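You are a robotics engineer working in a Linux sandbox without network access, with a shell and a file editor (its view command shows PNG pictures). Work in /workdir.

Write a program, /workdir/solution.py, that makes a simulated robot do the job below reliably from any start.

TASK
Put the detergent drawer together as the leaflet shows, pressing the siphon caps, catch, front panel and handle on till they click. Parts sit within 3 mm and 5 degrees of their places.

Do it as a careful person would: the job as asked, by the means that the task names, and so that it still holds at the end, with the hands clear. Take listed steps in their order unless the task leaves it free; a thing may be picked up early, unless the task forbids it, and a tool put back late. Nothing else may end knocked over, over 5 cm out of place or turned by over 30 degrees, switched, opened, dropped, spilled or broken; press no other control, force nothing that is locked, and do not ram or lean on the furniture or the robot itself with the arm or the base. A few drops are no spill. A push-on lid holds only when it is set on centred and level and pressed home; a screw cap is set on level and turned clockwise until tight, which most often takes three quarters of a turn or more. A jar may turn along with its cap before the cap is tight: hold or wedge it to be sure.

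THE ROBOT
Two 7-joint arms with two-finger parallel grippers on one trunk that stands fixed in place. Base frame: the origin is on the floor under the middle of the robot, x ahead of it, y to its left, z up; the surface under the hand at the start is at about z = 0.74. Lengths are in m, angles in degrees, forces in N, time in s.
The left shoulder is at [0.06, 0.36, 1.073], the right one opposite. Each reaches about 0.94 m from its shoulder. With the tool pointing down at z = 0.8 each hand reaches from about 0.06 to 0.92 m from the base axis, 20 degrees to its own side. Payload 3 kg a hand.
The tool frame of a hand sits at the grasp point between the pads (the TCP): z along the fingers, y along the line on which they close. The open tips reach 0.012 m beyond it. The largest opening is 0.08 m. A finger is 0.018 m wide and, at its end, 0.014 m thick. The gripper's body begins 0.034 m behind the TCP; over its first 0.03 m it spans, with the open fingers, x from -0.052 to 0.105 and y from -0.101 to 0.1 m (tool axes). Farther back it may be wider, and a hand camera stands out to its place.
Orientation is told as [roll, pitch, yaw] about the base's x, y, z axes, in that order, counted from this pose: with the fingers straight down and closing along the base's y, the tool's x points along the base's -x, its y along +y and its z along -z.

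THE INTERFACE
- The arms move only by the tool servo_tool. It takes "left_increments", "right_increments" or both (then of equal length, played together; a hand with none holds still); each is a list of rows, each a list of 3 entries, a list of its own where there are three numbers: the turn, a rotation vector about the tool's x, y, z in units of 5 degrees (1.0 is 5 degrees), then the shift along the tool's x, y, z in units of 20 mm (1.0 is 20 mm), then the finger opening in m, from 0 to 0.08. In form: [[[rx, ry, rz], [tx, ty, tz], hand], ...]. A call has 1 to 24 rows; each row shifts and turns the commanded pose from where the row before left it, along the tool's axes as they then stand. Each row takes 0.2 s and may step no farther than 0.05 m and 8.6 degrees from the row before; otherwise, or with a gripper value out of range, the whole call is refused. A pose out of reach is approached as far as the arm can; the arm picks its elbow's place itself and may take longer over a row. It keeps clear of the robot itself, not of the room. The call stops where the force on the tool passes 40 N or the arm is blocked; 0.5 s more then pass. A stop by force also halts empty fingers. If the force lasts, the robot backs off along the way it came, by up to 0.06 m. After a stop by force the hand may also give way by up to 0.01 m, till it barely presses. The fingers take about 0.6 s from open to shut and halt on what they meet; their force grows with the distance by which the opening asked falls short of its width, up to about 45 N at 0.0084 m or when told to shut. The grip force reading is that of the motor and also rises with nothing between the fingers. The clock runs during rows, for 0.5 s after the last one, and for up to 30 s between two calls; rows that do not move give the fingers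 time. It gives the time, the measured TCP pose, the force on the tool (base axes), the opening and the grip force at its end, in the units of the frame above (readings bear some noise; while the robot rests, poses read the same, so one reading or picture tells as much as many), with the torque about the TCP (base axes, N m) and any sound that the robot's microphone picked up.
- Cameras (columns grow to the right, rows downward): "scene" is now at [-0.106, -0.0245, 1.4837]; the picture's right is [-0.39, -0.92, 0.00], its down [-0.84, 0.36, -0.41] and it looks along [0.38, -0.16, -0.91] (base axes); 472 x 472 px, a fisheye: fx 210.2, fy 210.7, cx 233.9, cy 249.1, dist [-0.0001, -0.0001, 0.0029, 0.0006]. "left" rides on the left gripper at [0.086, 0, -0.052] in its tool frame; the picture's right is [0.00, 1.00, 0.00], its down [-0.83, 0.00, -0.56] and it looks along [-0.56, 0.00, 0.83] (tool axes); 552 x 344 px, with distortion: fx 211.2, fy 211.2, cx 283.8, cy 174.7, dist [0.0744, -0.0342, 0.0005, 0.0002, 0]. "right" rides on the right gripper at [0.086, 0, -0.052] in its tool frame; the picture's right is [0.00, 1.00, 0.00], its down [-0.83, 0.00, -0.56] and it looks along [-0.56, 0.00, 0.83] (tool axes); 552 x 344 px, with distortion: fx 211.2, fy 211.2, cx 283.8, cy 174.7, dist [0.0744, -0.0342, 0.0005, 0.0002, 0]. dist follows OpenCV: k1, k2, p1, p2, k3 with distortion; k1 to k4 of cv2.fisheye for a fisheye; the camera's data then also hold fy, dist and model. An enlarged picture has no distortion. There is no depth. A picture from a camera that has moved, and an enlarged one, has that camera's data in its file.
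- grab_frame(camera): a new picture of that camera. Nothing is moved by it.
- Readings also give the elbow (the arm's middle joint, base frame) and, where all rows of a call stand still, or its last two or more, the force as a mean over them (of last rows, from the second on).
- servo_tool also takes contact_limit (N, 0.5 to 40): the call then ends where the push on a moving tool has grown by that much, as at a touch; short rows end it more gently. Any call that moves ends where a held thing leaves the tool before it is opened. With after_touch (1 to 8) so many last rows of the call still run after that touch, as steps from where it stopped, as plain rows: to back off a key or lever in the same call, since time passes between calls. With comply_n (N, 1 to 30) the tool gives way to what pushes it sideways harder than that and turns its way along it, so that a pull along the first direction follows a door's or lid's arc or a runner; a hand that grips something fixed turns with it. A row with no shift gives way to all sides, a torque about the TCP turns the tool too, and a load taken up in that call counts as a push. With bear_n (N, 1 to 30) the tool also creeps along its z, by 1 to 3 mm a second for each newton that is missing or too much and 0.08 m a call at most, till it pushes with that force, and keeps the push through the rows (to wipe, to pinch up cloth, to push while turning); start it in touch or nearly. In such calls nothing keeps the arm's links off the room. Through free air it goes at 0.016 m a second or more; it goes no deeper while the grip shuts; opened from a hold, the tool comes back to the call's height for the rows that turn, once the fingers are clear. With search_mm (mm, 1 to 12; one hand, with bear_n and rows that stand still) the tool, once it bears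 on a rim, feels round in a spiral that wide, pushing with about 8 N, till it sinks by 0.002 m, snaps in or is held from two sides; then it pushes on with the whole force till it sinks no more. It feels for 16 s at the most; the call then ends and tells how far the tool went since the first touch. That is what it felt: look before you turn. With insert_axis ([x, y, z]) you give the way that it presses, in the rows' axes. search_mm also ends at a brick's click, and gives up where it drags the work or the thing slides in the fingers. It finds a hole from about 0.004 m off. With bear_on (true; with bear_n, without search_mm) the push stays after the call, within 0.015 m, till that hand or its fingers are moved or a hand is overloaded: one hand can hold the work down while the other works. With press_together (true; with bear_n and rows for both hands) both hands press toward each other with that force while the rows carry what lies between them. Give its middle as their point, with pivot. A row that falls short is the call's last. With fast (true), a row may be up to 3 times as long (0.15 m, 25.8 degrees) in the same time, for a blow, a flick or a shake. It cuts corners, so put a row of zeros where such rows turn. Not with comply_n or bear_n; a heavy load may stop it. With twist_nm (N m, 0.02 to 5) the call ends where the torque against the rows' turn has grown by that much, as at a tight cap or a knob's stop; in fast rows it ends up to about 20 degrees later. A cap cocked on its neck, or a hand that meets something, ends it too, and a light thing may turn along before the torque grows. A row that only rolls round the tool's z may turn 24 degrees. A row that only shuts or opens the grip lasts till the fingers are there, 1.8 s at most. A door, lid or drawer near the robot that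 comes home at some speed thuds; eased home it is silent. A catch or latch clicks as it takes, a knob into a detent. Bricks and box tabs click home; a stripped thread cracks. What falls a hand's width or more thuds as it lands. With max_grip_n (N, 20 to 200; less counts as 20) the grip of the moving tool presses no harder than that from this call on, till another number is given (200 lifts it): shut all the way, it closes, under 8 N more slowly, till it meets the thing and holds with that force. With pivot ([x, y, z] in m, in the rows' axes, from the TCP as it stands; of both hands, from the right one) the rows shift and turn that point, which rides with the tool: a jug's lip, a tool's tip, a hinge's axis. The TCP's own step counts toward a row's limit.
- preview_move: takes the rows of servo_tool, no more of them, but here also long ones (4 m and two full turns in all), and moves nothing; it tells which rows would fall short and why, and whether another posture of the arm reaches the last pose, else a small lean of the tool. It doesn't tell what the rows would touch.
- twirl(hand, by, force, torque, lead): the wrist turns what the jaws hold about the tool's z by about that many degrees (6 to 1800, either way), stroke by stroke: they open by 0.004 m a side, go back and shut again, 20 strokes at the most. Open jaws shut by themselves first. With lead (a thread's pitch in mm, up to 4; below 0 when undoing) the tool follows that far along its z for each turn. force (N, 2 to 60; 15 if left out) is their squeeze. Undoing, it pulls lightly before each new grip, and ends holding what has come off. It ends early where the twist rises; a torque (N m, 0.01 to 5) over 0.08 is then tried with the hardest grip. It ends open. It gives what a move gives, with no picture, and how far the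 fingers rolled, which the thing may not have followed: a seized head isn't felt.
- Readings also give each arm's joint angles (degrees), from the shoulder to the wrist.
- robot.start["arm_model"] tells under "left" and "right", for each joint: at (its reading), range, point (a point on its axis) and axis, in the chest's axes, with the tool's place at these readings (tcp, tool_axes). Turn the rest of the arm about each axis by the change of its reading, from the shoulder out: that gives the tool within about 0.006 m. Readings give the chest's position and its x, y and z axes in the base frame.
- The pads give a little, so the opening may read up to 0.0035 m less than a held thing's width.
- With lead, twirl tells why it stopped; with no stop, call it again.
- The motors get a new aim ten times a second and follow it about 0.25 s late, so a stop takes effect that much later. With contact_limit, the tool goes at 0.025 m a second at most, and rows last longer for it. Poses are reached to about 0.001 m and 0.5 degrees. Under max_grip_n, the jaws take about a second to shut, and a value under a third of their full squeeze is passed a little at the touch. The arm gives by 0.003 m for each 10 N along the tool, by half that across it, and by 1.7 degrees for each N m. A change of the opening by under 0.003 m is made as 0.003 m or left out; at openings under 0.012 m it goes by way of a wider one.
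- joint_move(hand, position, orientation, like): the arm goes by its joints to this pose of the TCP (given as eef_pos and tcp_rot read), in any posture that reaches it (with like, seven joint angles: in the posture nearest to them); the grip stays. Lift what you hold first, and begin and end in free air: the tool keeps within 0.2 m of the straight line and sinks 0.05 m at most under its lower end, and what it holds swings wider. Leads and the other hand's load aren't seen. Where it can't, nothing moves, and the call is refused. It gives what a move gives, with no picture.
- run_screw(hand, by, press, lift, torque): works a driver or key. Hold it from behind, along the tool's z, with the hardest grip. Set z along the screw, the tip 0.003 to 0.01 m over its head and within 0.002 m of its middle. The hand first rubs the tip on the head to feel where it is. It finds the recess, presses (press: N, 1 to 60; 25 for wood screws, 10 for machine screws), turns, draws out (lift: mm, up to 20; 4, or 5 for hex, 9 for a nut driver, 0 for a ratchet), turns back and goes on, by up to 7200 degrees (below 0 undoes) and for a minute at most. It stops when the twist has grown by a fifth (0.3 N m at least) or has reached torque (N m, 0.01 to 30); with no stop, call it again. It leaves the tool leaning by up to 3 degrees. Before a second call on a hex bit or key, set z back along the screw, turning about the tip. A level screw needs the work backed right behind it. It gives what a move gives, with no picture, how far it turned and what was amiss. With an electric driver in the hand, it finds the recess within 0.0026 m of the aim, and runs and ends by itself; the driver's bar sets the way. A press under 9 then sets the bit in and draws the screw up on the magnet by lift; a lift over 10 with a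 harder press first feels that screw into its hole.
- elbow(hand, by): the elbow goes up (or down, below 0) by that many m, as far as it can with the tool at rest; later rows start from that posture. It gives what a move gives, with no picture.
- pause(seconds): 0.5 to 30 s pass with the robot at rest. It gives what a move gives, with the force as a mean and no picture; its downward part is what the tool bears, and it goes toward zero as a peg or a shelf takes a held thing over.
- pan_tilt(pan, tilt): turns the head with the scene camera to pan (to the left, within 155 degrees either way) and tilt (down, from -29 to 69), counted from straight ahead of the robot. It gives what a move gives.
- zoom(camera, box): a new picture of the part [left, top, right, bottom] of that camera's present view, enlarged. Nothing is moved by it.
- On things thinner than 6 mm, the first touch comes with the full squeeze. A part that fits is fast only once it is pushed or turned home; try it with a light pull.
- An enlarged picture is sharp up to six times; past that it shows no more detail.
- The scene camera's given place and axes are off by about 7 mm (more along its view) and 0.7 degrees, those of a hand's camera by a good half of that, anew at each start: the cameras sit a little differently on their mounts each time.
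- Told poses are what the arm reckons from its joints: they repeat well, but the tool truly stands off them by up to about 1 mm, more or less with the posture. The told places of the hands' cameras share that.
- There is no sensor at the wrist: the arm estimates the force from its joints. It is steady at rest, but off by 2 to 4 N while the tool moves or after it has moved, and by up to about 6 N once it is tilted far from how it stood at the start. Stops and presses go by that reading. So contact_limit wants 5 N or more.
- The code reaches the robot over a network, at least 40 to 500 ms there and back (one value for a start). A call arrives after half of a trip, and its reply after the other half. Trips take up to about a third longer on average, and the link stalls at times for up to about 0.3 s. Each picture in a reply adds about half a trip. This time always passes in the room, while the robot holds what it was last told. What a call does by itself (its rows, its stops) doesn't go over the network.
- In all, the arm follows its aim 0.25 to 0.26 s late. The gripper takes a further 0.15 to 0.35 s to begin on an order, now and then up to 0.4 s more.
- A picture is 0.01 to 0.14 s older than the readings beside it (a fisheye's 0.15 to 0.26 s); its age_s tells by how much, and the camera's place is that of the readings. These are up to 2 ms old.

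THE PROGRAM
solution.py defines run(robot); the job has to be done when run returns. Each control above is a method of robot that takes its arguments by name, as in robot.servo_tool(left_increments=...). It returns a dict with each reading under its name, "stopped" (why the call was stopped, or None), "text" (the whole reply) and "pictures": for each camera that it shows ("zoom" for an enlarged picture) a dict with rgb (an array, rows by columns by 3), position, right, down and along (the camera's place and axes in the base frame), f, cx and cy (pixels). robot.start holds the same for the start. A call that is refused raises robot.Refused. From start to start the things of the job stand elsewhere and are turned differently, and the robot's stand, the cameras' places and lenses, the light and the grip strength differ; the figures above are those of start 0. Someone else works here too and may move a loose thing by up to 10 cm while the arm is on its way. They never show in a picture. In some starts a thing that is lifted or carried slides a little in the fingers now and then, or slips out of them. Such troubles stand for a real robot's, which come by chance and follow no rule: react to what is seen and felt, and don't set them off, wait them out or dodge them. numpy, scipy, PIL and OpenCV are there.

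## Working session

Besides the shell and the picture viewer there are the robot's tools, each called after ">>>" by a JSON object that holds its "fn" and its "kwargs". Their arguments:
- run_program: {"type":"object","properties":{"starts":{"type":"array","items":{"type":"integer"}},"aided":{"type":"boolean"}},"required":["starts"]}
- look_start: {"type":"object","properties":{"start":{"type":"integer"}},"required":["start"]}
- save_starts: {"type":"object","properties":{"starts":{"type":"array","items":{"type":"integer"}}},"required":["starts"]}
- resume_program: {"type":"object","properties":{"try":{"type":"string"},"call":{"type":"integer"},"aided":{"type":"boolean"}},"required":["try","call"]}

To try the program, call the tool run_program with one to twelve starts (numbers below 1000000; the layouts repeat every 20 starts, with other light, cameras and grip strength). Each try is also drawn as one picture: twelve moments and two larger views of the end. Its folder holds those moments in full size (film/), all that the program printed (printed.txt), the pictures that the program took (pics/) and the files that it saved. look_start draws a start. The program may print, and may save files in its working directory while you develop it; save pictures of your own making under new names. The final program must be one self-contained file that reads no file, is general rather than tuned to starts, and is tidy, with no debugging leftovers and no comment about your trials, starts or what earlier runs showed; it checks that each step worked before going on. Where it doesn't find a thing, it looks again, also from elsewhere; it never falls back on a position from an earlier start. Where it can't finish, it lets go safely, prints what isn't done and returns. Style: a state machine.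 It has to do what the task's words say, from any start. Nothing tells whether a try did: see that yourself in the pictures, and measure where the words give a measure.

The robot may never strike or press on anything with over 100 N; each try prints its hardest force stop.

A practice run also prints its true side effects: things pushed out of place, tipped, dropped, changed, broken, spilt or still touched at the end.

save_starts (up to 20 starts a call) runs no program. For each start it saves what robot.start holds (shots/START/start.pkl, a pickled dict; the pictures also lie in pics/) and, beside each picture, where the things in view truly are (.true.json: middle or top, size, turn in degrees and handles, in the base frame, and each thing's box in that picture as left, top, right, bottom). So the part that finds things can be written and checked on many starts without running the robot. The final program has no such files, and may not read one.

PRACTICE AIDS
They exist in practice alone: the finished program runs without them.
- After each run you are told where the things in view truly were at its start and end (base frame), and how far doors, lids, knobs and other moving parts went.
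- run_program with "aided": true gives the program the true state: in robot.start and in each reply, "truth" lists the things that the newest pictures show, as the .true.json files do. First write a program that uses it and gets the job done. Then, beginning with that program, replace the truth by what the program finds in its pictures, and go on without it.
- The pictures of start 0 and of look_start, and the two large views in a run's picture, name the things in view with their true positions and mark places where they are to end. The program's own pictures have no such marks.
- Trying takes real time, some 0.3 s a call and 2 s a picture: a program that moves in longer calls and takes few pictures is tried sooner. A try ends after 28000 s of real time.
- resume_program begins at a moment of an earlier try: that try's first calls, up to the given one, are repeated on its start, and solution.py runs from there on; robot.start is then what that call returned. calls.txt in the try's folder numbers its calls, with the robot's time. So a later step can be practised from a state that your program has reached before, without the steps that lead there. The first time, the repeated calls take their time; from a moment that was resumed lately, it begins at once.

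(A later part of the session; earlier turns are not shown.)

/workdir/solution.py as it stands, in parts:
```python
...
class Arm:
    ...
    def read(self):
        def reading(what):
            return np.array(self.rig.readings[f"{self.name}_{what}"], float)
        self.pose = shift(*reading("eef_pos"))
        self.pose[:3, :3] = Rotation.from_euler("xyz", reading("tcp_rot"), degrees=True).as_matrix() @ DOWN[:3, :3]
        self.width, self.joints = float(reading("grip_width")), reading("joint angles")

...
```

View /workdir/runs/036_start233/film.png

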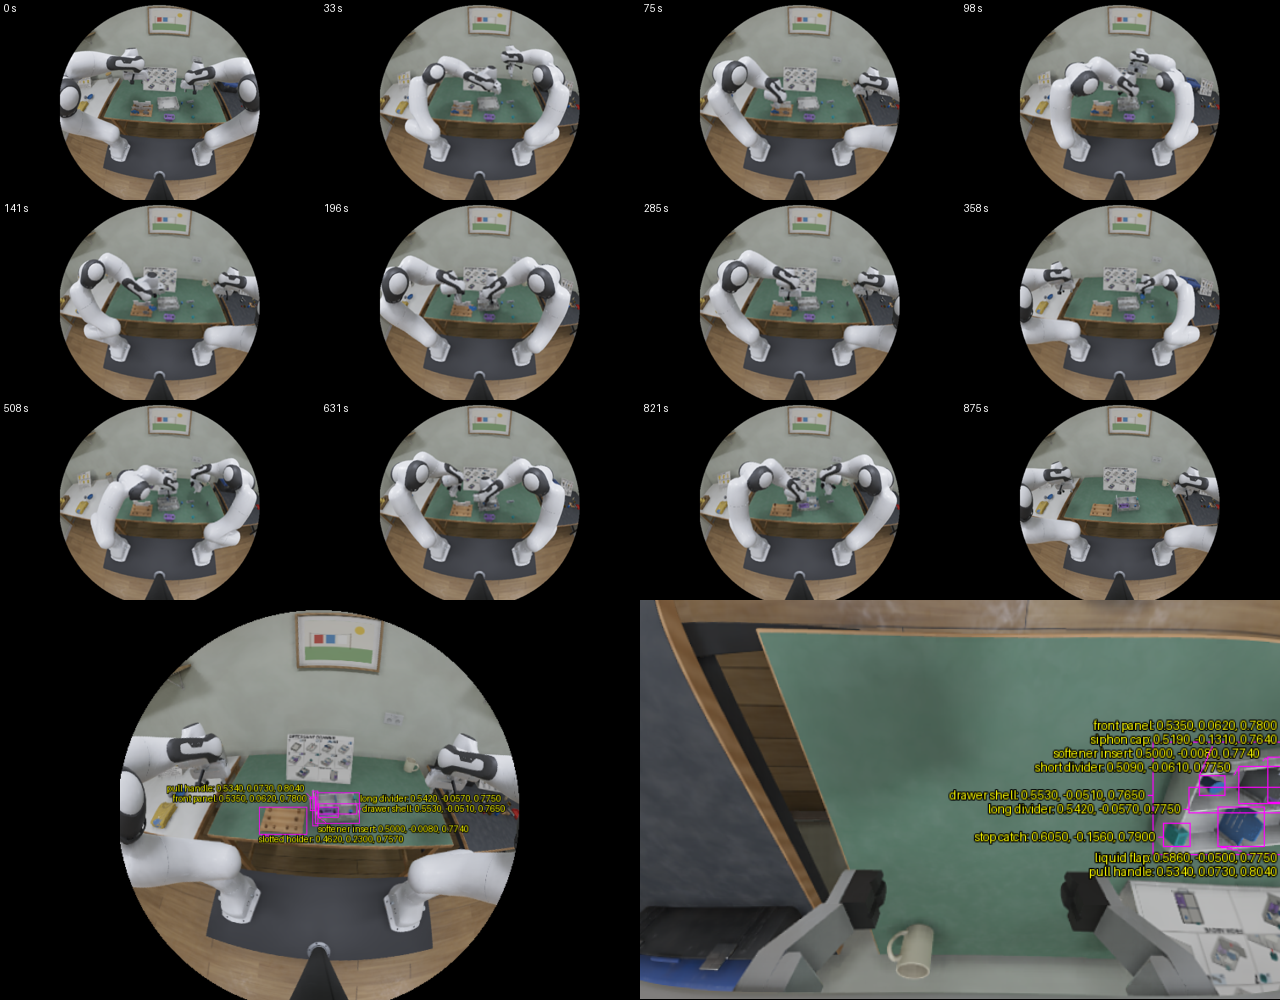

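```bash
cd /workdir && cat src/00_head.py src/10_geometry.py src/30_views.py
```

```text
"""Assembles the detergent drawer with two arms, guided by the hand cameras.

Every part is modelled as a union of convex pieces. Parts are found by colour and outline, and
measured by fitting the model's edges to enlarged pictures; the same fit calibrates the cameras.
A state machine then takes the leaflet's steps in order and checks each before going on.
Lengths are in m (models in mm), angles in degrees unless a name says otherwise.
"""
import collections
import contextlib
import functools
import itertools
import re
from dataclasses import dataclass, field, replace

import cv2
import numpy as np
from scipy.linalg import block_diag
from scipy.spatial import ConvexHull
from scipy.spatial.transform import Rotation

MM = 0.001
HANDS = ("left", "right")
TABLE = 0.74


# ---------------------------------------------------------------- poses and shapes

def shift(x=0.0, y=0.0, z=0.0):
    pose = np.eye(4)
    pose[:3, 3] = x, y, z
    return pose


def turn(axis, degrees):
    pose = np.eye(4)
    i, j = {"x": (1, 2), "y": (2, 0), "z": (0, 1)}[axis]
    cos, sin = np.cos(np.radians(degrees)), np.sin(np.radians(degrees))
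    pose[i, i], pose[i, j], pose[j, i], pose[j, j] = cos, -sin, sin, cos
    return pose


def twist(step):
    """The pose made by a shift (m) and a rotation vector (radians)."""
    pose = shift(*step[:3])
    pose[:3, :3] = cv2.Rodrigues(np.array(step[3:6], float))[0]
    return pose


def untwist(pose):
    return np.r_[pose[:3, 3], Rotation.from_matrix(pose[:3, :3]).as_rotvec()]


def inv(pose):
    back = np.eye(4)
    back[:3, :3] = pose[:3, :3].T
    back[:3, 3] = -pose[:3, :3].T @ pose[:3, 3]
    return back


def apply(pose, points):
    return np.asarray(points) @ pose[:3, :3].T + pose[:3, 3]


def gap(a, b):
    """Distance and angle between two poses."""
    cos = (np.trace(a[:3, :3].T @ b[:3, :3]) - 1) / 2
    return np.linalg.norm(a[:3, 3] - b[:3, 3]), np.degrees(np.arccos(np.clip(cos, -1, 1)))


def heading(pose):
    return np.degrees(np.arctan2(pose[1, 0], pose[0, 0]))


def raised(pose, by):
    return shift(z=by) @ pose


def lean_of(pose):
    """The angle between a pose's z axis and the vertical, whichever way it points."""
    return np.degrees(np.arccos(min(1.0, abs(pose[2, 2]))))


def on_table(x, y, yaw):
    return shift(x, y, TABLE) @ turn("z", yaw)


def unit(vectors):
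    return vectors / (np.linalg.norm(vectors, axis=-1, keepdims=True) + 1e-12)


def box(x, y, z):
    return np.array(list(itertools.product(x, y, z)), float)


def prism(outline, axis, ends):
    """An outline in the two other axes, drawn out along the given one."""
    return np.array([np.insert(np.array(p, float), "xyz".index(axis), e) for p in outline for e in ends])


def mirrored(half):
    return list(half) + [(-a, b) for a, b in half]


def round_piece(rings, x=0.0, y=0.0, sides=20):
    """An upright body of revolution through the given (radius, height) rings."""
    angles = np.arange(sides) * 2 * np.pi / sides
    return np.array([(x + r * np.cos(a), y + r * np.sin(a), z) for r, z in rings for a in angles])


def both(piece, axis):
    """A piece and its mirror image."""
    return [piece, piece * np.where(np.arange(3) == "xyz".index(axis), -1, 1)]


class Shape:
    """A union of convex pieces (corners in mm), with sample points along its outer edges."""

    def __init__(self, pieces, colour=None, step=2.0, unsure=()):
        self.colour = colour
        self.pieces = [np.asarray(p) * MM for p in list(pieces) + list(unsure)]
        self.hulls = hulls = [ConvexHull(p) for p in self.pieces]
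        planes = [np.unique(h.equations.round(7), axis=0) for h in hulls]
        self.planes = np.vstack(planes)
        self.first = np.cumsum([0] + [len(p) for p in planes[:-1]])
        self.corners = np.vstack(self.pieces)
        self.low, self.high = self.corners.min(0), self.corners.max(0)
        self.middle = (self.low + self.high) / 2
        self.radius = np.linalg.norm(self.corners - self.middle, axis=1).max()
        self.step = step * MM
        edges = np.vstack([self._edge_samples(h) for h in hulls[:len(pieces)]])
        self.outline = edges[:, :3]
        point, _, one, two = np.split(edges, 4, axis=1)
        outer = np.ones(len(edges), bool)
        for a, b in ((one, two), (two, one)):
            inward = unit(a * (a * b).sum(1, keepdims=True) - b)
            outer &= self.distance(point + (a + inward) * 0.1 * MM) > 0
            outer &= self.distance(point + (0.1 * b - 0.05 * a) * MM) > 0
        self.points, self.tangents, self.one, self.two = np.split(edges[outer], 4, axis=1)
        self.sharp = (self.one * self.two).sum(1) < 0.6

    def _edge_samples(self, hull):
        rows = []
        for i, (corners, neighbours) in enumerate(zip(hull.simplices, hull.neighbors)):
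            for k, j in enumerate(neighbours):
                one, two = hull.equations[i, :3], hull.equations[j, :3]
                if j > i and one @ two < 0.9995:
                    a, b = hull.points[np.delete(corners, k)]
                    count = max(1, round(np.linalg.norm(b - a) / self.step))
                    rows += [np.r_[a + (b - a) * (n + 0.5) / count, unit(b - a), one, two] for n in range(count)]
        return np.array(rows)

    def distance(self, points):
        """A lower bound of each point's distance from the shape; below zero inside it."""
        heights = points @ self.planes[:, :3].T + self.planes[:, 3]
        return np.maximum.reduceat(heights, self.first, axis=1).min(1)

    def blocks(self, points, eye, margin=0.0):
        """How far along the way from each point to the eye the shape, grown by the margin, ends; 0 if it is missed."""
        share = np.zeros(len(points))
        rays = unit(points - eye)
        toward = self.middle - eye
        near = np.linalg.norm(toward - rays * (rays @ toward)[:, None], axis=1) < self.radius + 2 * abs(margin)
        if near.any():
            planes = self.planes.astype(np.float32)
            here = points[near].astype(np.float32) @ planes[:, :3].T + (planes[:, 3] - np.float32(margin))
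            slope = (planes[:, :3] @ eye + planes[:, 3] - margin).astype(np.float32) - here
            slope[np.abs(slope) < 1e-9] = 1e-9
            crossing = -here / slope
            enter = np.maximum(np.maximum.reduceat(np.where(slope < 0, crossing, 0), self.first, axis=1), 0)
            leave = np.minimum(np.minimum.reduceat(np.where(slope > 0, crossing, 1), self.first, axis=1), 1)
            share[near] = np.where(enter < leave, leave, 0).max(1)
        return share

    def surface(self, count, random):
        """About so many points spread over the outer faces, their normals and the area that each stands for."""
        triangles = np.vstack([hull.points[hull.simplices] for hull in self.hulls])
        normals = np.vstack([hull.equations[:, :3] for hull in self.hulls])
        areas = np.linalg.norm(np.cross(*(triangles[:, 1:] - triangles[:, :1]).transpose(1, 0, 2)), axis=1).cumsum() / 2
        index = np.searchsorted(areas, (np.arange(count) + 0.5) * areas[-1] / count)
        points = (random.dirichlet((1, 1, 1), count)[:, :, None] * triangles[index]).sum(1)
        outer = self.distance(points + 0.1 * MM * normals[index]) > 0
        return points[outer], normals[index][outer], areas[-1] / count


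# ---------------------------------------------------------------- pictures and edge fitting

@dataclass(eq=False)
class Lens:
    """What has been learnt about one camera: its mount's error, focal error and colour cast."""
    error: np.ndarray = field(default_factory=lambda: np.zeros(7))
    cast: np.ndarray = field(default_factory=lambda: np.zeros(2))


LENS_SPREAD = np.array([4 * MM] * 3 + [0.007] * 3 + [0.002])
WOBBLE = np.array([0.4 * MM] * 3 + [0.001] * 3)


def likeness(chroma, colour):
    """From 0 to 1: how well each chroma value fits a colour, which shade makes paler."""
    colour = np.array(colour, np.float32)
    size = float(colour @ colour)
    share = np.clip(chroma @ colour / size, 0.7, 1.8)[..., None] if size > 0.1 else 1.0
    spread = 0.11 + 0.09 * size ** 0.5
    return np.exp(-0.5 * ((chroma - share * colour) ** 2).sum(-1) / spread ** 2)


class View:
    """One picture of a hand camera, with what is needed to project into it."""

    def __init__(self, picture, lens, hidden_by=()):
        self.lens, self.hidden_by, self.wobble, self.play = lens, list(hidden_by), np.zeros(6), 1.0
        self.rgb = np.asarray(picture["rgb"])
        self.size = np.array(self.rgb.shape[1::-1])
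        self.told = shift(*picture["position"])
        axes = np.array([picture["right"], picture["down"], picture["along"]], float).T
        self.told[:3, :3] = Rotation.from_matrix(axes).as_matrix()
        self.f, self.middle = float(picture["f"]), np.array([picture["cx"], picture["cy"]], float)
        self.bend = tuple(picture.get("dist", (0.0, 0.0))[:2])
        self.smooth = cv2.GaussianBlur(self.rgb.astype(np.float32), (0, 0), 0.8) + 8
        self.unexplained = np.ones(self.rgb.shape[:2], np.float32)

    def pose(self):
        return self.told @ twist(self.lens.error[:6]) @ twist(self.wobble)

    def chroma(self, colours):
        return np.log(colours[..., ::2] / colours[..., 1:2]) - self.lens.cast.astype(np.float32)

    def project(self, points):
        """Pixels and depths of points in the base frame."""
        local = apply(inv(self.pose()), points)
        flat = local[..., :2] / np.maximum(local[..., 2:], 1e-3)
        square = np.minimum((flat ** 2).sum(-1, keepdims=True), 2.2)
        flat = flat * (1 + self.bend[0] * square + self.bend[1] * square ** 2)
        return flat * self.f * (1 + self.lens.error[6]) + self.middle, local[..., 2]

    def inside(self, pixels, margin=0):
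        return ((pixels >= margin) & (pixels <= self.size - 1 - margin)).all(-1)

    def sample(self, pixels, image=None):
        pixels = pixels.astype(np.float32)
        image = self.smooth if image is None else image
        return cv2.remap(image, pixels[..., 0], pixels[..., 1], cv2.INTER_LINEAR, borderMode=cv2.BORDER_REPLICATE)

    def learn_cast(self):
        """Takes the lens's colour cast from the mat."""
        for _ in range(2):
            chroma = self.chroma(self.smooth)
            mat = chroma[(chroma[..., 0] < -0.12) & (chroma[..., 1] < 0)]
            if len(mat) > 2000:
                self.lens.cast = self.lens.cast + np.median(mat, axis=0) - MAT

    def shares(self):
        """For each colour, how surely each pixel has that one rather than another."""
        chroma = self.chroma(self.smooth)
        fits = np.array([likeness(chroma, colour) ** 2 for colour in COLOURS])
        return dict(zip(COLOURS, (fits / (fits.sum(0) + 0.003)).astype(np.float32)))

    def explain(self, bodies):
        """Notes the pixels that lie on the edges and creases of these bodies."""
        points = np.vstack([apply(body.pose, body.shape.outline) for body in bodies])
        for body in bodies:
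            points = points[~body.hides(points, self.pose()[:3, 3], -0.3 * MM)]
        pixels, depth = self.project(points)
        self.unexplained = np.ones(self.rgb.shape[:2], np.float32)
        for pixel in np.round(4 * pixels[self.inside(pixels) & (depth > 0.02)]).astype(int).tolist():
            cv2.circle(self.unexplained, pixel, 7, 0.0, -1, shift=2)

    def covered(self, bodies, margin):
        """The pixels that show these bodies, grown by the margin, or a hand."""
        mask = np.zeros(self.rgb.shape[:2], np.uint8)
        for body in list(bodies) + self.hidden_by:
            for piece in body.shape.pieces:
                first, second = np.triu_indices(min(len(piece), 8), 1)
                along = np.linspace(0, 1, 3 + int(body.shape.radius / 0.03))[:, None, None]
                points = np.vstack([piece, *(piece[first] * along + piece[second] * (1 - along))])
                pixels, depth = self.project(apply(body.pose, points))
                ahead = (depth > 0.01) & (np.abs(pixels - self.middle) < 8 * self.f).all(1)
                if ahead.sum() > 2:
                    hull = cv2.convexHull(np.round(pixels[ahead]).astype(np.int32))
                    grown = (1.5 * MM if body in self.hidden_by else margin) * self.f / np.median(depth[ahead])
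                    cv2.fillConvexPoly(mask, hull, 1)
                    cv2.polylines(mask, [hull], True, 1, int(np.clip(2 * grown, 1, 80)))
        return mask


class Trace:
    """A body's visible edge points in one view, each with the picture's edges found across it."""
    PEAKS = 4

    def __init__(self, view, body, others, reach, most=400):
        self.view, self.body = view, body
        shape, eye = body.shape, view.pose()[:3, 3]
        toward = unit(apply(inv(body.pose), eye) - shape.points)
        facing = np.stack([(shape.one * toward).sum(1), (shape.two * toward).sum(1)], 1)
        rim = (facing > 0).sum(1) == 1
        world = apply(body.pose, shape.points)
        pixels, depth = view.project(world)
        keep = (rim | (shape.sharp & (facing > 0).all(1))) & view.inside(pixels, 4) & (depth > 0.02)
        keep = np.flatnonzero(keep & (np.abs((shape.tangents * toward).sum(1)) < 0.95))
        thinning = max(1.0, len(keep) / (2 * most))
        keep = keep[np.arange(0, len(keep) - 0.5, thinning).astype(int)]
        keep = keep[~body.hides(world[keep], eye)]
        for other in others:
            if other is not body:
                keep = keep[~other.hides(world[keep], eye)]
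        for other in view.hidden_by:
            keep = keep[~other.hides(world[keep], eye, 1.5 * MM)]
        self.count, self.index = len(keep), keep
        self.world, self.pixels, self.rim = world[keep], pixels[keep], rim[keep]
        self.scale = view.f / depth[keep]
        self.length = shape.step * thinning
        if self.count:
            self._search(facing[keep], reach)

    def _search(self, facing, reach):
        view, shape, axes = self.view, self.body.shape, self.body.pose[:3, :3]
        one, two = shape.one[self.index] @ axes.T, shape.two[self.index] @ axes.T
        first = np.where(self.rim, facing[:, 0] > 0, one[:, 2] > two[:, 2])[:, None]
        main, other = np.where(first, one, two), np.where(first, two, one)
        along = view.project(self.world + shape.tangents[self.index] @ axes.T * MM)[0] - self.pixels
        outward = unit(other - main * (main * other).sum(1, keepdims=True))
        normal = unit(along[:, ::-1] * (1, -1))
        side = ((view.project(self.world + outward * MM)[0] - self.pixels) * normal).sum(1, keepdims=True)
        self.normal = np.where(side < 0, -normal, normal)

        span = int(np.clip(reach * np.median(self.scale), 3, 90)) + 4
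        across = np.arange(-span, span + 1.0)
        line = self.pixels[:, None] + self.normal[:, None] * across[:, None]
        stride = along * np.where(shape.sharp[self.index], 0.4, 0.2)[:, None] * shape.step / MM
        colours = np.mean([view.sample(line + k * stride[:, None]) for k in (-1, -0.5, 0, 0.5, 1)], 0)
        slope = colours[:, 2:] - colours[:, :-2]
        steep = np.linalg.norm(slope, axis=2)
        before, here, after = steep[:, 1:-3], steep[:, 2:-2], steep[:, 3:-1]
        peak = (here > before) & (here >= after) & view.inside(line[:, 3:-3], 2)
        offset = across[3:-3] + 0.5 * (after - before) / np.maximum(2 * here - before - after, 1e-6)

        own = likeness(view.chroma(colours), shape.colour)
        darker = np.log(colours[:, 1:-5].sum(2) / colours[:, 5:-1].sum(2))
        lit = (main[:, 2] > 0.7) & (~self.rim | (shape.colour == WHITE and axes[2, 2] > 0.7))
        contrast = np.where(lit[:, None], np.maximum(darker, -0.15 * darker), 0.8 * np.abs(darker))
        contrast = contrast + self.rim[:, None] * 0.4 * np.maximum(own[:, :-6] - own[:, 6:], 0)
        fitting = np.maximum(own[:, :-6], own[:, 1:-5])
        strength = peak * np.minimum(1, 0.1 + 2 * fitting) * contrast ** 2 / (contrast ** 2 + 0.08 ** 2)
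        strength *= 0.5 + 0.5 * contrast / (contrast + 0.25)
        best = np.argsort(-strength, axis=1)[:, :self.PEAKS + span // 12]
        self.strength = np.take_along_axis(strength, best, 1)
        self.offset = np.where(self.strength > 0, np.take_along_axis(offset, best, 1), 1e3)
        self.noise = np.hypot(0.5, 0.3 * MM * self.scale)

    def gradients(self):
        """Pixels that each edge moves for a step of the body (base axes) and of the lens."""
        camera = self.view.pose()
        local = apply(inv(camera), self.world)
        radial = (self.normal * local[:, :2]).sum(1)
        pull = np.c_[self.normal, -radial / local[:, 2]] * self.scale[:, None]
        force = pull @ camera[:3, :3].T
        by_body = np.c_[force, np.cross(self.world - self.body.centre(), force)]
        return by_body, np.c_[-pull, -np.cross(local, pull), radial * self.scale]

    def matches(self, moved=0.0, slack=0.0):
        """The weight and offset of the best edge near each point, after it has moved by so many pixels."""
        width = np.hypot(self.noise * 1.3, slack * self.scale)[:, None]
        rest = self.offset - np.asarray(moved)[..., None]
        weight = self.strength * np.exp(-0.5 * (rest / width) ** 2)
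        total = weight.sum(-1) + 1e-9
        return weight.max(-1), (weight * rest).sum(-1) / total

    def trust(self):
        return min(1.0, self.length / 0.012) / self.noise ** 2


def nudged(body, step):
    """The body's pose after a shift and a turn about its centre, both in base axes."""
    about = shift(*body.centre())
    return about @ twist(step) @ inv(about) @ body.pose


def offset_from(body, pose):
    """The step that leads from the given pose to the body's."""
    about = shift(*apply(pose, body.shape.middle))
    return untwist(inv(about) @ body.pose @ inv(pose) @ about)


def spread(across, up, tilt, yaw):
    """How far a pose may be off, as a matrix: sideways and upward in mm, tilted and turned in degrees."""
    return np.diag(np.r_[np.array([across, across, up]) * MM, np.radians([tilt, tilt, yaw])])


def slide_in(tool, body, slip, swing, cant):
    """How far a body may be off in the fingers: it slips (mm), swings and cants (degrees) between the pads."""
    axes, lever = tool[:3, :3], body.centre() - tool[:3, 3]
    turns = axes * np.radians([cant, swing, min(cant, 0.7)])
    return np.block([[axes * np.array([slip, max(0.6, 0.85 * cant), slip]) * MM, np.cross(turns.T, lever).T], [np.zeros((3, 3)), turns]])


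def traces_of(body, views, others, reach):
    return [t for t in (Trace(v, body, others, reach) for v in views) if t.count >= 5]


def edge_score(body, views, others=()):
    """The share of the body's visible edges that the pictures show, and their length."""
    traces = traces_of(body, views, others, 1.5 * MM)
    length = sum(t.count * t.length for t in traces)
    return sum(t.matches()[0].sum() * t.length for t in traces) / max(length, 1e-6), length


def fit(body, views, doubt, others=(), tries=60):
    """Moves the body to where its edges suit the views best, within the doubt. Returns the edge score."""
    start, sizes = body.pose.copy(), np.linalg.norm(doubt, axis=1)
    reach = 2 * (sizes[:3].max() + sizes[3:].max() * body.shape.radius * 0.7)
    random = np.random.default_rng(0)
    coarse = np.geomspace(max(reach / 5, 0.4 * MM), 0.3 * MM, 9)
    for count, slacks in ((tries, coarse), (1, (0.6 * MM, 0.3 * MM, 0, 0)), (1, (0, 0))):
        traces = traces_of(body, views, others, reach if count > 1 else 2.5 * MM)
        if not traces:
            return 0.0
        slopes = [t.gradients()[0] @ doubt for t in traces]
        done = np.linalg.solve(doubt, offset_from(body, start))
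        steps = random.normal(size=(count, 6)) * (np.arange(count) > 0)[:, None]
        for slack in slacks:
            normal, target, gain = np.tile(np.eye(6), (count, 1, 1)), -(done + steps), 0.0
            for trace, slope in zip(traces, slopes):
                weight, rest = trace.matches(steps @ slope.T, slack)
                gain = gain + weight.sum(1) * trace.length / 0.012
                weight = weight * trace.trust()
                normal += (weight @ (slope[:, :, None] * slope[:, None]).reshape(-1, 36)).reshape(-1, 6, 6)
                target += (weight * rest) @ slope
            steps = steps + np.linalg.solve(normal, target[..., None])[..., 0]
        best = np.argmax(gain - 0.05 * ((done + steps) ** 2).sum(1))
        body.pose = nudged(body, doubt @ steps[best])
    return edge_score(body, views, others)[0]


def support(body, views, others=()):
    """The length of the body's edges that the views bear out beyond chance, each view being fitted on its own."""
    total = 0.0
    for view in views:
        seen = Body(body.shape, body.pose)
        fit(seen, [view], spread(0.7, 0.3, 0.2, 1), others, 6)
        for trace in traces_of(seen, [view], others, 1.5 * MM):
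            total += (trace.matches()[0] - 0.2) @ view.sample(trace.pixels[None], view.unexplained)[0] * trace.length
    return total


def pin(view, body, doubt, others=()):
    """Moves the view, not the body, till the body's edges suit it. Returns the edge score."""
    seen = Body(body.shape, body.pose.copy())
    score = fit(seen, [view], doubt, [other for other in others if other is not body])
    view.wobble = untwist(inv(view.told @ twist(view.lens.error[:6])) @ body.pose @ inv(seen.pose) @ view.pose())
    return score


def adjust(doubts, views, others=(), lenses=(), slacks=(0.6 * MM, 0.3 * MM, 0)):
    """Fits the bodies and the given lenses together. Each view may stand off its told place a little."""
    bodies, lenses = list(doubts), list(lenses)
    starts = [b.pose.copy() for b in bodies]
    others = bodies + [other for other in others if other not in bodies]
    scales = block_diag(*doubts.values(), *[np.diag(LENS_SPREAD)] * len(lenses), *[np.diag(WOBBLE * v.play) for v in views])
    at_lens = 6 * len(bodies)
    at_view = at_lens + 7 * len(lenses)
    for slack in slacks:
        done = [offset_from(b, s) for b, s in zip(bodies, starts)] + [k.error for k in lenses] + [v.wobble for v in views]
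        done = np.linalg.solve(scales, np.concatenate(done))
        traces, slopes = [], []
        for i, body in enumerate(bodies):
            for trace in traces_of(body, views, others, 2.5 * slack + 2 * MM):
                by_body, by_lens = trace.gradients()
                k = at_view + 6 * views.index(trace.view)
                slope = np.zeros((trace.count, len(scales)))
                slope[:, 6 * i:6 * i + 6], slope[:, k:k + 6] = by_body, by_lens[:, :6]
                if trace.view.lens in lenses:
                    j = at_lens + 7 * lenses.index(trace.view.lens)
                    slope[:, j:j + 7] = by_lens
                traces.append(trace)
                slopes.append(slope @ scales)
        step = np.zeros(len(scales))
        for _ in range(5):
            normal, target = np.eye(len(scales)), -(done + step)
            for trace, slope in zip(traces, slopes):
                weight, rest = trace.matches(slope @ step, slack)
                normal += slope.T @ (slope * (weight * trace.trust())[:, None])
                target += slope.T @ (weight * trace.trust() * rest)
            step += np.linalg.solve(normal, target)
        step = scales @ step
        for body, pose in [(body, nudged(body, step[6 * i:6 * i + 6])) for i, body in enumerate(bodies)]:
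            body.pose = pose
        for i, lens in enumerate(lenses):
            lens.error = lens.error + step[at_lens + 7 * i:at_lens + 7 * i + 7]
        for i, view in enumerate(views):
            view.wobble = view.wobble + step[at_view + 6 * i:at_view + 6 * i + 6]
```

```bash
cd /workdir && cat src/35_finding.py src/37_search.py
```

```text
# ---------------------------------------------------------------- finding things

class Chart:
    """Views laid flat on a patch of the table, less what the known bodies and the hands hide."""

    def __init__(self, views, known=(), middle=(0.72, 0.0), half=(0.46, 0.8), cell=4 * MM, margin=6 * MM):
        self.views, self.cell = views, cell
        axes = [m + cell * np.arange(-round(h / cell), round(h / cell) + 1) for m, h in zip(middle, half)]
        self.grid = np.stack(np.meshgrid(*axes, indexing="ij"), -1)
        self.masks = [view.covered(known, margin) for view in views]

    def layers(self, colour, height=0.0):
        """For each view, how surely each cell shows the colour at this height; NaN where it is not seen."""
        points = np.dstack([self.grid, np.full(self.grid.shape[:2], TABLE + height)])
        layers = []
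        for view, mask in zip(self.views, self.masks):
            pixels, depth = view.project(points)
            seen = view.inside(pixels) & (depth > 0.02) & (view.sample(pixels, mask) == 0)
            layers.append(np.where(seen, view.sample(pixels, view.shares[colour]), np.nan))
        return np.array(layers)

    def somewhere(self, colour, heights=(0.0,), unseen=0.0):
        return np.nan_to_num(np.fmax.reduce(np.vstack([self.layers(colour, h) for h in heights])), nan=unseen)

    def everywhere(self, colour, heights=(0.0,), unseen=0.0):
        return np.nan_to_num(np.fmin.reduce(np.vstack([self.layers(colour, h) for h in heights])), nan=unseen)

    def cells(self, points):
        return (np.asarray(points)[..., :2] - self.grid[0, 0]) / self.cell

    def lookup(self, image, points):
        index = np.round(self.cells(points)).astype(int).clip(0, np.array(image.shape) - 1)
        return image[index[..., 0], index[..., 1]]

    def best_place(self, patterns, yaws, reach):
        """Where patterns (a map, and a region as a test of x and y) fit best. Returns the pose and the mean fit."""
        steps = self.cell * np.arange(-round(reach / self.cell), round(reach / self.cell) + 1)
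        offsets = np.dstack(np.meshgrid(steps, steps, indexing="ij"))
        best = None, -1.0
        for yaw in yaws:
            x, y = np.moveaxis(offsets @ turn("z", yaw)[:2, :2], 2, 0)
            score = sum(cv2.filter2D(image, -1, (region(x, y) / region(x, y).sum()).astype(np.float32),
                                     borderType=cv2.BORDER_CONSTANT) for image, region in patterns) / len(patterns)
            if score.max() > best[1]:
                best = on_table(*self.grid[np.unravel_index(score.argmax(), score.shape)], yaw), score.max()
        return best

    def shadow(self, body, view):
        """The cells that the body hides in this view."""
        eye, image = view.pose()[:3, 3], np.zeros(self.grid.shape[:2], np.float32)
        for piece in body.shape.pieces:
            rays = apply(body.pose, piece) - eye
            cells = self.cells(eye + rays * (TABLE - eye[2]) / np.minimum(rays[:, 2:], -0.01))
            middle = cells.mean(0)
            cells = cells - 0.4 * unit(cells - middle)
            cv2.fillConvexPoly(image, cv2.convexHull(np.round(cells[:, ::-1] * 8).astype(np.int32)), 1.0, shift=3)
        return image


def band(half_x, half_y, inner, outer):
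    """The region between two margins around a rectangle."""
    def region(x, y):
        beyond = np.maximum(np.abs(x) - half_x, np.abs(y) - half_y)
        return (beyond > inner) & (beyond < outer)
    return region


def find_leaflet(views):
    """The standing leaflet, by its lower edge."""
    chart = Chart(views)
    edge = band(1.0, 0.21, 0.004, 0.025)
    patterns = [(chart.everywhere(WHITE, unseen=0.5), lambda x, y: (x > 0.004) & (x < 0.03) & (np.abs(y) < 0.206)),
                (chart.somewhere(MAT, unseen=0.5), lambda x, y: (x < -0.004) & (x > -0.02) & (np.abs(y) < 0.23)),
                (chart.somewhere(MAT, unseen=0.5), lambda x, y: (x > 0) & (x < 0.08) & edge(x, y))]
    pose, score = chart.best_place(patterns, np.arange(-40, 41, 2), 0.26)
    return Body(SHAPES["leaflet"], pose) if score > 0.7 else None


def find_box(name, views, known):
    """The shell or the holder, by its footprint; which end is the front is left open."""
    chart = Chart(views, known)
    if name == "shell":
        half, heights = (0.08, 0.11), (0.0, 0.05)
        inside = 1 - np.maximum(chart.somewhere(MAT, heights, 0.5), chart.somewhere(WOOD, heights))
    else:
        half, heights = (0.115, 0.08), (0.005,)
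        inside = chart.somewhere(WOOD, heights, 0.4)
    patterns = [(inside, band(*half, -0.03, -0.002)), (chart.somewhere(MAT, heights, 0.5), band(*half, 0.002, 0.016))]
    pose, score = chart.best_place(patterns, np.arange(0, 180, 3), 0.17)
    return Body(SHAPES[name], pose) if score > 0.72 else None


class Table:
    """Where the table top is, and what stands on it besides the known bodies."""

    def __init__(self, views, known):
        self.chart = chart = Chart(views, known, margin=0.012)
        mat = chart.somewhere(MAT, unseen=-1.0)
        sure = cv2.morphologyEx((mat > 0.7).astype(np.uint8), cv2.MORPH_OPEN, np.ones((7, 7), np.uint8))
        top = cv2.fillConvexPoly(np.zeros_like(sure), cv2.convexHull(cv2.findNonZero(sure)), 1)
        self.to_edge = cv2.distanceTransform(np.pad(top, 1), cv2.DIST_L2, 5)[1:-1, 1:-1] * chart.cell
        strange = ((mat >= 0) & (mat < 0.3) & (self.to_edge > 0.012)).astype(np.uint8)
        count, labels = cv2.connectedComponents(cv2.morphologyEx(strange, cv2.MORPH_OPEN, np.ones((8, 8), np.uint8)))
        self.clutter = []
        for label in range(1, count):
            outline = cv2.convexHull(chart.grid[labels == label].astype(np.float32))[:, 0]
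            middle = outline.mean(0)
            shape = Shape([prism((outline - middle) / MM, "z", (0, 105))], step=8.0)
            self.clutter.append(Body(shape, on_table(*middle, 0)))

    def inland(self, points):
        """How far each point lies from the table's edge."""
        return self.chart.lookup(self.to_edge, points)


def resting(shape, rest, x, y, yaw):
    """The pose of a shape that rests on the table in the given attitude, with its middle over x, y."""
    pose = turn("z", yaw) @ rest
    middle = apply(pose, shape.middle)
    return shift(x - middle[0], y - middle[1], TABLE - apply(pose, shape.corners)[:, 2].min()) @ pose


def match_outline(kind, views, known, seed):
    """The resting poses near the seed whose outlines cover the most of the part's colour, best first.
    Each comes with a measure of how well the colour fills its outline and ends there."""
    shape = kind.shape
    chart = Chart(views, known, seed, [2.4 * shape.radius] * 2, shape.radius / 24, 3 * MM)
    layers = chart.layers(shape.colour)
    used = np.argsort(np.isnan(layers[:, 36:-36, 36:-36]).mean((1, 2)))[:3]
    evidence = np.pad(np.nan_to_num(2 * layers - 1, nan=-0.1), ((0, 0), (16, 16), (16, 16))).astype(np.float32)

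    def place(rest, yaw):
        body = Body(shape, resting(shape, rest, *seed, yaw))
        shadows = {i: chart.shadow(body, views[i]) for i in used}
        score = sum(cv2.matchTemplate(evidence[i], shadows[i], cv2.TM_CCORR) for i in used)
        row, column = np.unravel_index(score.argmax(), score.shape)
        area = sum((shadows[i] * ~np.isnan(layers[i])).sum() for i in used) + 0.3 * shadows[used[0]].sum()
        beyond = [cv2.dilate(shadows[i], np.ones((17, 17))) > cv2.dilate(shadows[i], np.ones((9, 9))) for i in used]
        spill = np.concatenate([evidence[i, row:, column:][:len(ring), :len(ring)][ring] for i, ring in zip(used, beyond)])
        body.pose = shift(*(np.array([row, column]) - 16) * chart.cell) @ body.pose
        return score.max(), score.max() / max(area, 1) - 2 * np.maximum(spill, 0).sum() / max(len(spill), 1), body

    rough = sorted(((place(rest, yaw)[0], rest, yaw) for rest, yaws in kind.rests for yaw in yaws), key=lambda entry: -entry[0])
    return sorted((place(rest, yaw + by) for _, rest, yaw in rough[:12] for by in (-5, 0, 5)), key=lambda entry: -entry[0])


def spot(kind, views, known, table=None, near=None):
    """The likeliest resting poses of a part of this kind, apart from the known bodies; none if it is not seen."""
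    chart = Chart(views, known) if near is None else Chart(views, known, near[:2], (0.16, 0.16))
    layers = chart.layers(kind.shape.colour, 0.012)
    mean = np.nansum(layers, 0) / np.maximum((~np.isnan(layers)).sum(0), 1)
    if table is not None:
        mean = mean * (table.inland(chart.grid) > 0.008)
    size = 2 * round(0.35 * kind.shape.radius / chart.cell) + 1
    mean = cv2.GaussianBlur(mean.astype(np.float32), (2 * size + 1, 2 * size + 1), size / 2)
    peaks = np.argwhere((mean > 0.15) & (mean == cv2.dilate(mean, np.ones((2 * size + 1,) * 2, np.uint8))))
    best = []
    for peak in sorted(peaks, key=lambda p: -mean[tuple(p)])[:6]:
        found = match_outline(kind, views, known, chart.grid[tuple(peak)])
        if found and found[0][1] > 0.2 and (not best or found[0][1] > best[0][1]):
            best = found
    return [body for _, _, body in best]


FACES = Rotation.create_group("O")      # the turns that bring a box onto each of its faces


class Clues:
    """The signs of a fallen part in one view: its colour and the edges that nothing known accounts for.
    The view is laid flat on the table, so that a point shows where the ray from the eye through it lands."""
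    SLANTS = 8

    def __init__(self, view, colour, known, place):
        self.eye = view.pose()[:3, 3]
        view.explain(known)
        alike = [body for body in known if body.shape.colour == colour]
        self.chart = chart = Chart([view], alike, place[:2], (0.25, 0.25), 1.4 * MM, 2 * MM)
        points = np.dstack([chart.grid, np.full(chart.grid.shape[:2], TABLE)])
        self.colour = np.nan_to_num(2 * chart.layers(colour)[0] - 1)

        share = [np.max([body.blocks(row, self.eye) for body in known], 0) for row in np.array_split(points[::2, ::2].reshape(-1, 3), 8)]
        share = np.concatenate(share).reshape(points[::2, ::2].shape[:2]).repeat(2, 0).repeat(2, 1)[:len(points), :len(points)]
        pixels, depth = view.project(points)
        seen = view.inside(pixels, 3) & (depth > 0.02) & (view.sample(pixels, view.covered([], 0)) == 0)
        self.floor = np.where(seen, TABLE + share * (self.eye[2] - TABLE) - 3 * MM, np.inf)

        flat = np.log(view.sample(pixels)) @ np.array([[1, 1, 1], [-2, -4, 6]], np.float32).T / 3
        flat[..., 1] = cv2.GaussianBlur(flat[..., 1], (0, 0), 0.8)
        flat = 1.5 * (flat - cv2.GaussianBlur(flat, (0, 0), 2.5))
        slope = sum(cv2.Sobel(flat, cv2.CV_32F, *order) * way / 4 for order, way in (((0, 1), 1), ((1, 0), 1j)))
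        doubled = (slope ** 2).sum(2)
        steep, slant = np.sqrt(np.abs(doubled)), (np.angle(doubled) + np.pi) / 2
        strength = seen * (steep > 0.75 * cv2.dilate(steep, np.ones((5, 5)))) * steep ** 2 / (steep ** 2 + 0.08 ** 2)
        strength *= view.sample(pixels, view.unexplained)
        self.edges = {}
        for reach in (5, 2):
            layers = [(strength * np.cos(slant - k * np.pi / self.SLANTS) ** 8).astype(np.float32) for k in range(self.SLANTS)]
            grown = [cv2.dilate(layer, np.ones((reach + 1 - reach % 2,) * 2)) for layer in layers]
            self.edges[reach] = np.array([cv2.GaussianBlur(layer, (0, 0), reach / 2) for layer in grown])

    def cells(self, points):
        rays = points - self.eye.astype(points.dtype)
        stretch = np.float32(TABLE - self.eye[2]) / np.minimum(rays[..., 2:], -0.01)
        return (rays[..., :2] * stretch + (self.eye[:2] - self.chart.grid[0, 0]).astype(points.dtype)) / self.chart.cell

    def lookup(self, points):
        """The cells in which the points show, and whether nothing known hides them."""
        cells = self.cells(points)
        rows, columns = np.moveaxis((cells + 0.5).astype(np.int32).clip(0, len(self.floor) - 1), -1, 0)
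        return cells, (rows, columns), points[..., 2] > self.floor[rows, columns]


class Room:
    """How far the points round a place are from the table and the known bodies, kept in a grid."""
    CELL, SIZE, FAR = 2 * MM, (260, 260, 60), 0.01

    def __init__(self, known, place):
        self.first = np.r_[place[:2] - self.CELL * self.SIZE[0] / 2, TABLE - self.FAR]
        self.grid = np.minimum(np.zeros(self.SIZE, np.float32) + np.arange(self.SIZE[2]) * self.CELL - self.FAR, self.FAR)
        for body in known:
            low, high = self.cells(body.corners().min(0) - self.FAR), self.cells(body.corners().max(0) + self.FAR)
            for layer in range(low[2], high[2] + 1):
                cells = np.mgrid[low[0]:high[0] + 1, low[1]:high[1] + 1, layer:layer + 1].reshape(3, -1)
                self.grid[*cells] = np.minimum(self.grid[*cells], body.distance(self.first + cells.T * self.CELL))

    def cells(self, points):
        return ((points - self.first) / self.CELL + 0.5).astype(np.int32).clip(0, np.array(self.SIZE) - 1)

    def distance(self, points):
        return self.grid[*np.moveaxis(self.cells(points), -1, 0)]


class Search:
    """Finds a part that may lie in any way, by trying many poses and improving the best ones."""

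    def __init__(self, shape, views, known, place):
        self.shape, self.place, self.random = shape, place, np.random.default_rng(0)
        self.clues = [Clues(view, shape.colour, known, place) for view in views]
        self.room = Room(known, place)
        self.faces, self.normals, self.area = shape.surface(110, self.random)
        sharp = np.flatnonzero(shape.sharp)
        self.edges = sharp[np.linspace(0, len(sharp) - 1, 90).astype(int)]
        self.length = shape.step * len(sharp) / 90

    def merits(self, rotations, centres, reach):
        """For each pose, the area (m2) of the clues that speak for it, less those against it."""
        shape, turned = self.shape, rotations.transpose(0, 2, 1).astype(np.float32)

        def placed(points):
            return (points - shape.middle).astype(np.float32) @ turned + centres[:, None].astype(np.float32)
        faces, edges = placed(self.faces), placed(shape.points[self.edges])
        onward = placed(shape.points[self.edges] + 3 * MM * shape.tangents[self.edges])
        room = self.room.distance(np.hstack([faces, edges]))
        sunk, afloat = np.maximum(-room - 0.5 * MM, 0).mean(1), np.maximum(room.min(1) - 2 * MM, 0)
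        merit = -(150 * sunk + afloat) * shape.radius * len(self.clues)
        for clue in self.clues:
            toward = unit(((clue.eye - centres)[:, None] @ rotations)[:, 0]).astype(np.float32)
            _, index, shown = clue.lookup(faces)
            merit = merit + self.area * (shown * clue.colour[index] * np.maximum(toward @ self.normals.T, 0)).sum(1)
            cells, index, shown = clue.lookup(edges)
            along = clue.cells(onward) - cells
            slant = np.round(np.arctan2(along[..., 1], along[..., 0]) * clue.SLANTS / np.pi).astype(int) % clue.SLANTS
            rim = (toward @ shape.one[self.edges].T > 0) != (toward @ shape.two[self.edges].T > 0)
            merit = merit + 8 * MM * self.length * (shown * rim * (clue.edges[reach][slant, *index] - 0.15)).sum(1)
        return merit

    def draw(self, count):
        """Random rotations and centres, more of them where the part's colour shows. Most lie on a face, or nearly."""
        random, shape = self.random, self.shape
        spots = np.r_[self.place[:2], TABLE] + random.uniform((-0.15, -0.15, 0), (0.15, 0.15, 0.075), (10 * count, 3))
        promise = 0.0
        for clue in self.clues:
            _, index, shown = clue.lookup(spots)
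            promise = promise + np.where(shown, clue.colour[index], -0.15)
        weights = np.exp(8 * np.minimum(promise / len(self.clues), 0.5))
        centres = random.choice(spots, count, p=weights / weights.sum()) + random.normal(0, 0.1 * shape.radius, (count, 3))
        tips = random.normal(0, 1, (count, 3)) * random.choice((0, 0.15, 2), (count, 1))
        yaws = np.outer(random.uniform(0, 2 * np.pi, count), (0, 0, 1))
        rotations = (Rotation.from_rotvec(tips) * Rotation.from_rotvec(yaws) * FACES[random.integers(24, size=count)]).as_matrix()
        lowest = TABLE + 4.5 * MM - (rotations[:, 2] @ (shape.corners - shape.middle).T).min(1)
        centres[:, 2] = np.where(random.random(count) < 0.6, lowest, np.maximum(centres[:, 2], lowest))
        return rotations, centres

    def guesses(self):
        """The poses found, as bodies, the best first."""
        random, radius = self.random, self.shape.radius
        draws = [self.draw(5000) for _ in range(16)]
        merits = np.concatenate([self.merits(*draw, 5) for draw in draws])
        rotations, centres = (np.concatenate(batches) for batches in zip(*draws))
        for kept, stride, reach in ((600, 0.2, 5), (300, 0.1, 5), (150, 0.06, 5), (100, 0.03, 2)):
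            best = np.argsort(-merits)[:kept]
            rotations, centres = rotations[best], centres[best]
            for _ in range(7):
                steps = random.normal(0, stride, (kept, 8, 6)) * random.uniform(0.2, 1, (kept, 8, 1)) * (np.arange(8) > 0)[:, None]
                rotations = Rotation.from_rotvec(steps[..., 3:].reshape(-1, 3)).as_matrix() @ rotations.repeat(8, 0)
                centres = (centres[:, None] + 0.5 * radius * steps[..., :3]).reshape(-1, 3)
                merits = self.merits(rotations, centres, reach)
                best = merits.reshape(kept, 8).argmax(1) + 8 * np.arange(kept)
                rotations, centres, merits = rotations[best], centres[best], merits[best]
        poses = np.tile(np.eye(4), (len(merits), 1, 1))
        poses[:, :3, :3], poses[:, :3, 3] = rotations, centres - rotations @ self.shape.middle
        return [Body(self.shape, poses[i]) for i in np.argsort(-merits)]
```

```bash
cd /workdir && cat dev/build.py; python3 dev/build.py; python3 - <<'E'
import ast,re,collections
s=open('solution.py').read(); t=ast.parse(s)
names=collections.Counter(re.findall(r'[A-Za-z_]\w*',s))
defs=set()
for n in ast.walk(t):
    if isinstance(n,(ast.FunctionDef,ast.ClassDef)): defs.add(n.name)
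    elif isinstance(n,ast.Name) and isinstance(n.ctx,ast.Store): defs.add(n.id)
    elif isinstance(n,ast.Attribute) and isinstance(n.ctx,ast.Store): defs.add(n.attr)
    elif isinstance(n,ast.alias): defs.add(n.asname or n.name)
print('once:',[d for d in defs if names[d]==1])
for f in ast.walk(t):
    if isinstance(f,ast.FunctionDef):
        st={n.id for n in ast.walk(f) if isinstance(n,ast.Name) and isinstance(n.ctx,ast.Store)}|{a.arg for a in f.args.args}
        ld={n.id for n in ast.walk(f) if isinstance(n,ast.Name) and isinstance(n.ctx,ast.Load)}
        if st-ld-{'_','self'}: print(f.name,st-ld-{'_','self'})
L=s.split('\n'); print(len(L),[(w,sum(len(l)>w for l in L)) for w in (100,110,120,130,140)])
E
python3 -m pyflakes solution.py 2>&1 | head
```

```text
"""usage: build.py [extra files...]  -> solution.py = src/[0-8]*.py + extras"""
import glob,sys
files=sorted(glob.glob('/workdir/src/[0-8]*.py'))+sys.argv[1:]
open('/workdir/solution.py','w').write(''.join(open(f).read() for f in files))
print(sum(1 for _ in open('/workdir/solution.py')),'lines')
2442 lines
once: []
2443 [(100, 301), (110, 161), (120, 64), (130, 18), (140, 2)]
python3.13: No module named pyflakes
```

```bash
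cd /workdir && ls pics | head -30; ls runs | head -12; ls runs/001*/pics | head -30
```

```text
002_start1
003_start1
004_start1
005_start1
006_start1
007_start1
008_start1
009_start20
009_start21
009_start22
009_start23
009_start24ls: cannot access 'runs/001*/pics': No such file or directory
```

```bash
cd /workdir && for r in 002 003 004; do echo $r; ls runs/$r*/ | tr '\n' ' '; ls runs/$r*/pics | grep png | tr '\n' ' '; echo; done; ls start0 start0/pics | tr '\n' ' '
```

```text
002
pics 000_left.png 000_right.png 000_scene.png 
003
calls.txt film film.png pics printed.txt solution.py 000_left.png 000_right.png 000_scene.png 003_right.png 004_zoom.png 006_right.png 007_zoom.png 008_zoom.png 
004
L00.pkl L01.pkl L02.pkl L03.pkl L10.pkl L11.pkl L12.pkl L13.pkl L20.pkl L21.pkl S_top.pkl S_top0.pkl S_top1.pkl S_top2.pkl S_top3.pkl S_top4.pkl S_top5.pkl S_y-180.pkl S_y-90.pkl S_y0.pkl S_y90.pkl calls.txt film film.png pics printed.txt solution.py 000_left.png 000_right.png 000_scene.png 003_zoom.png 004_zoom.png 005_zoom.png 006_zoom.png 007_zoom.png 008_zoom.png 009_zoom.png 010_zoom.png 011_zoom.png 012_zoom.png 016_zoom.png 017_zoom.png 018_zoom.png 019_zoom.png 020_zoom.png 021_zoom.png 022_zoom.png 025_zoom.png 027_zoom.png 031_zoom.png 035_zoom.png 
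start0: pics  start0/pics: 000_left.json 000_left.png 000_right.json 000_right.png 000_scene.json 000_scene.png 
```

```bash
cd /workdir && python3 - <<'E'
import cv2,numpy as np
ims=[cv2.imread('runs/004_start1/pics/%03d_zoom.png'%i) for i in range(3,11)]
ims=[cv2.resize(i,(552,344)) for i in ims]
cv2.imwrite('/tmp/o.png',np.vstack([np.hstack(ims[i:i+3]+[ims[0]*0]*(3-len(ims[i:i+3]))) for i in (0,3,6)]))
E
```

```text
(no output)
```

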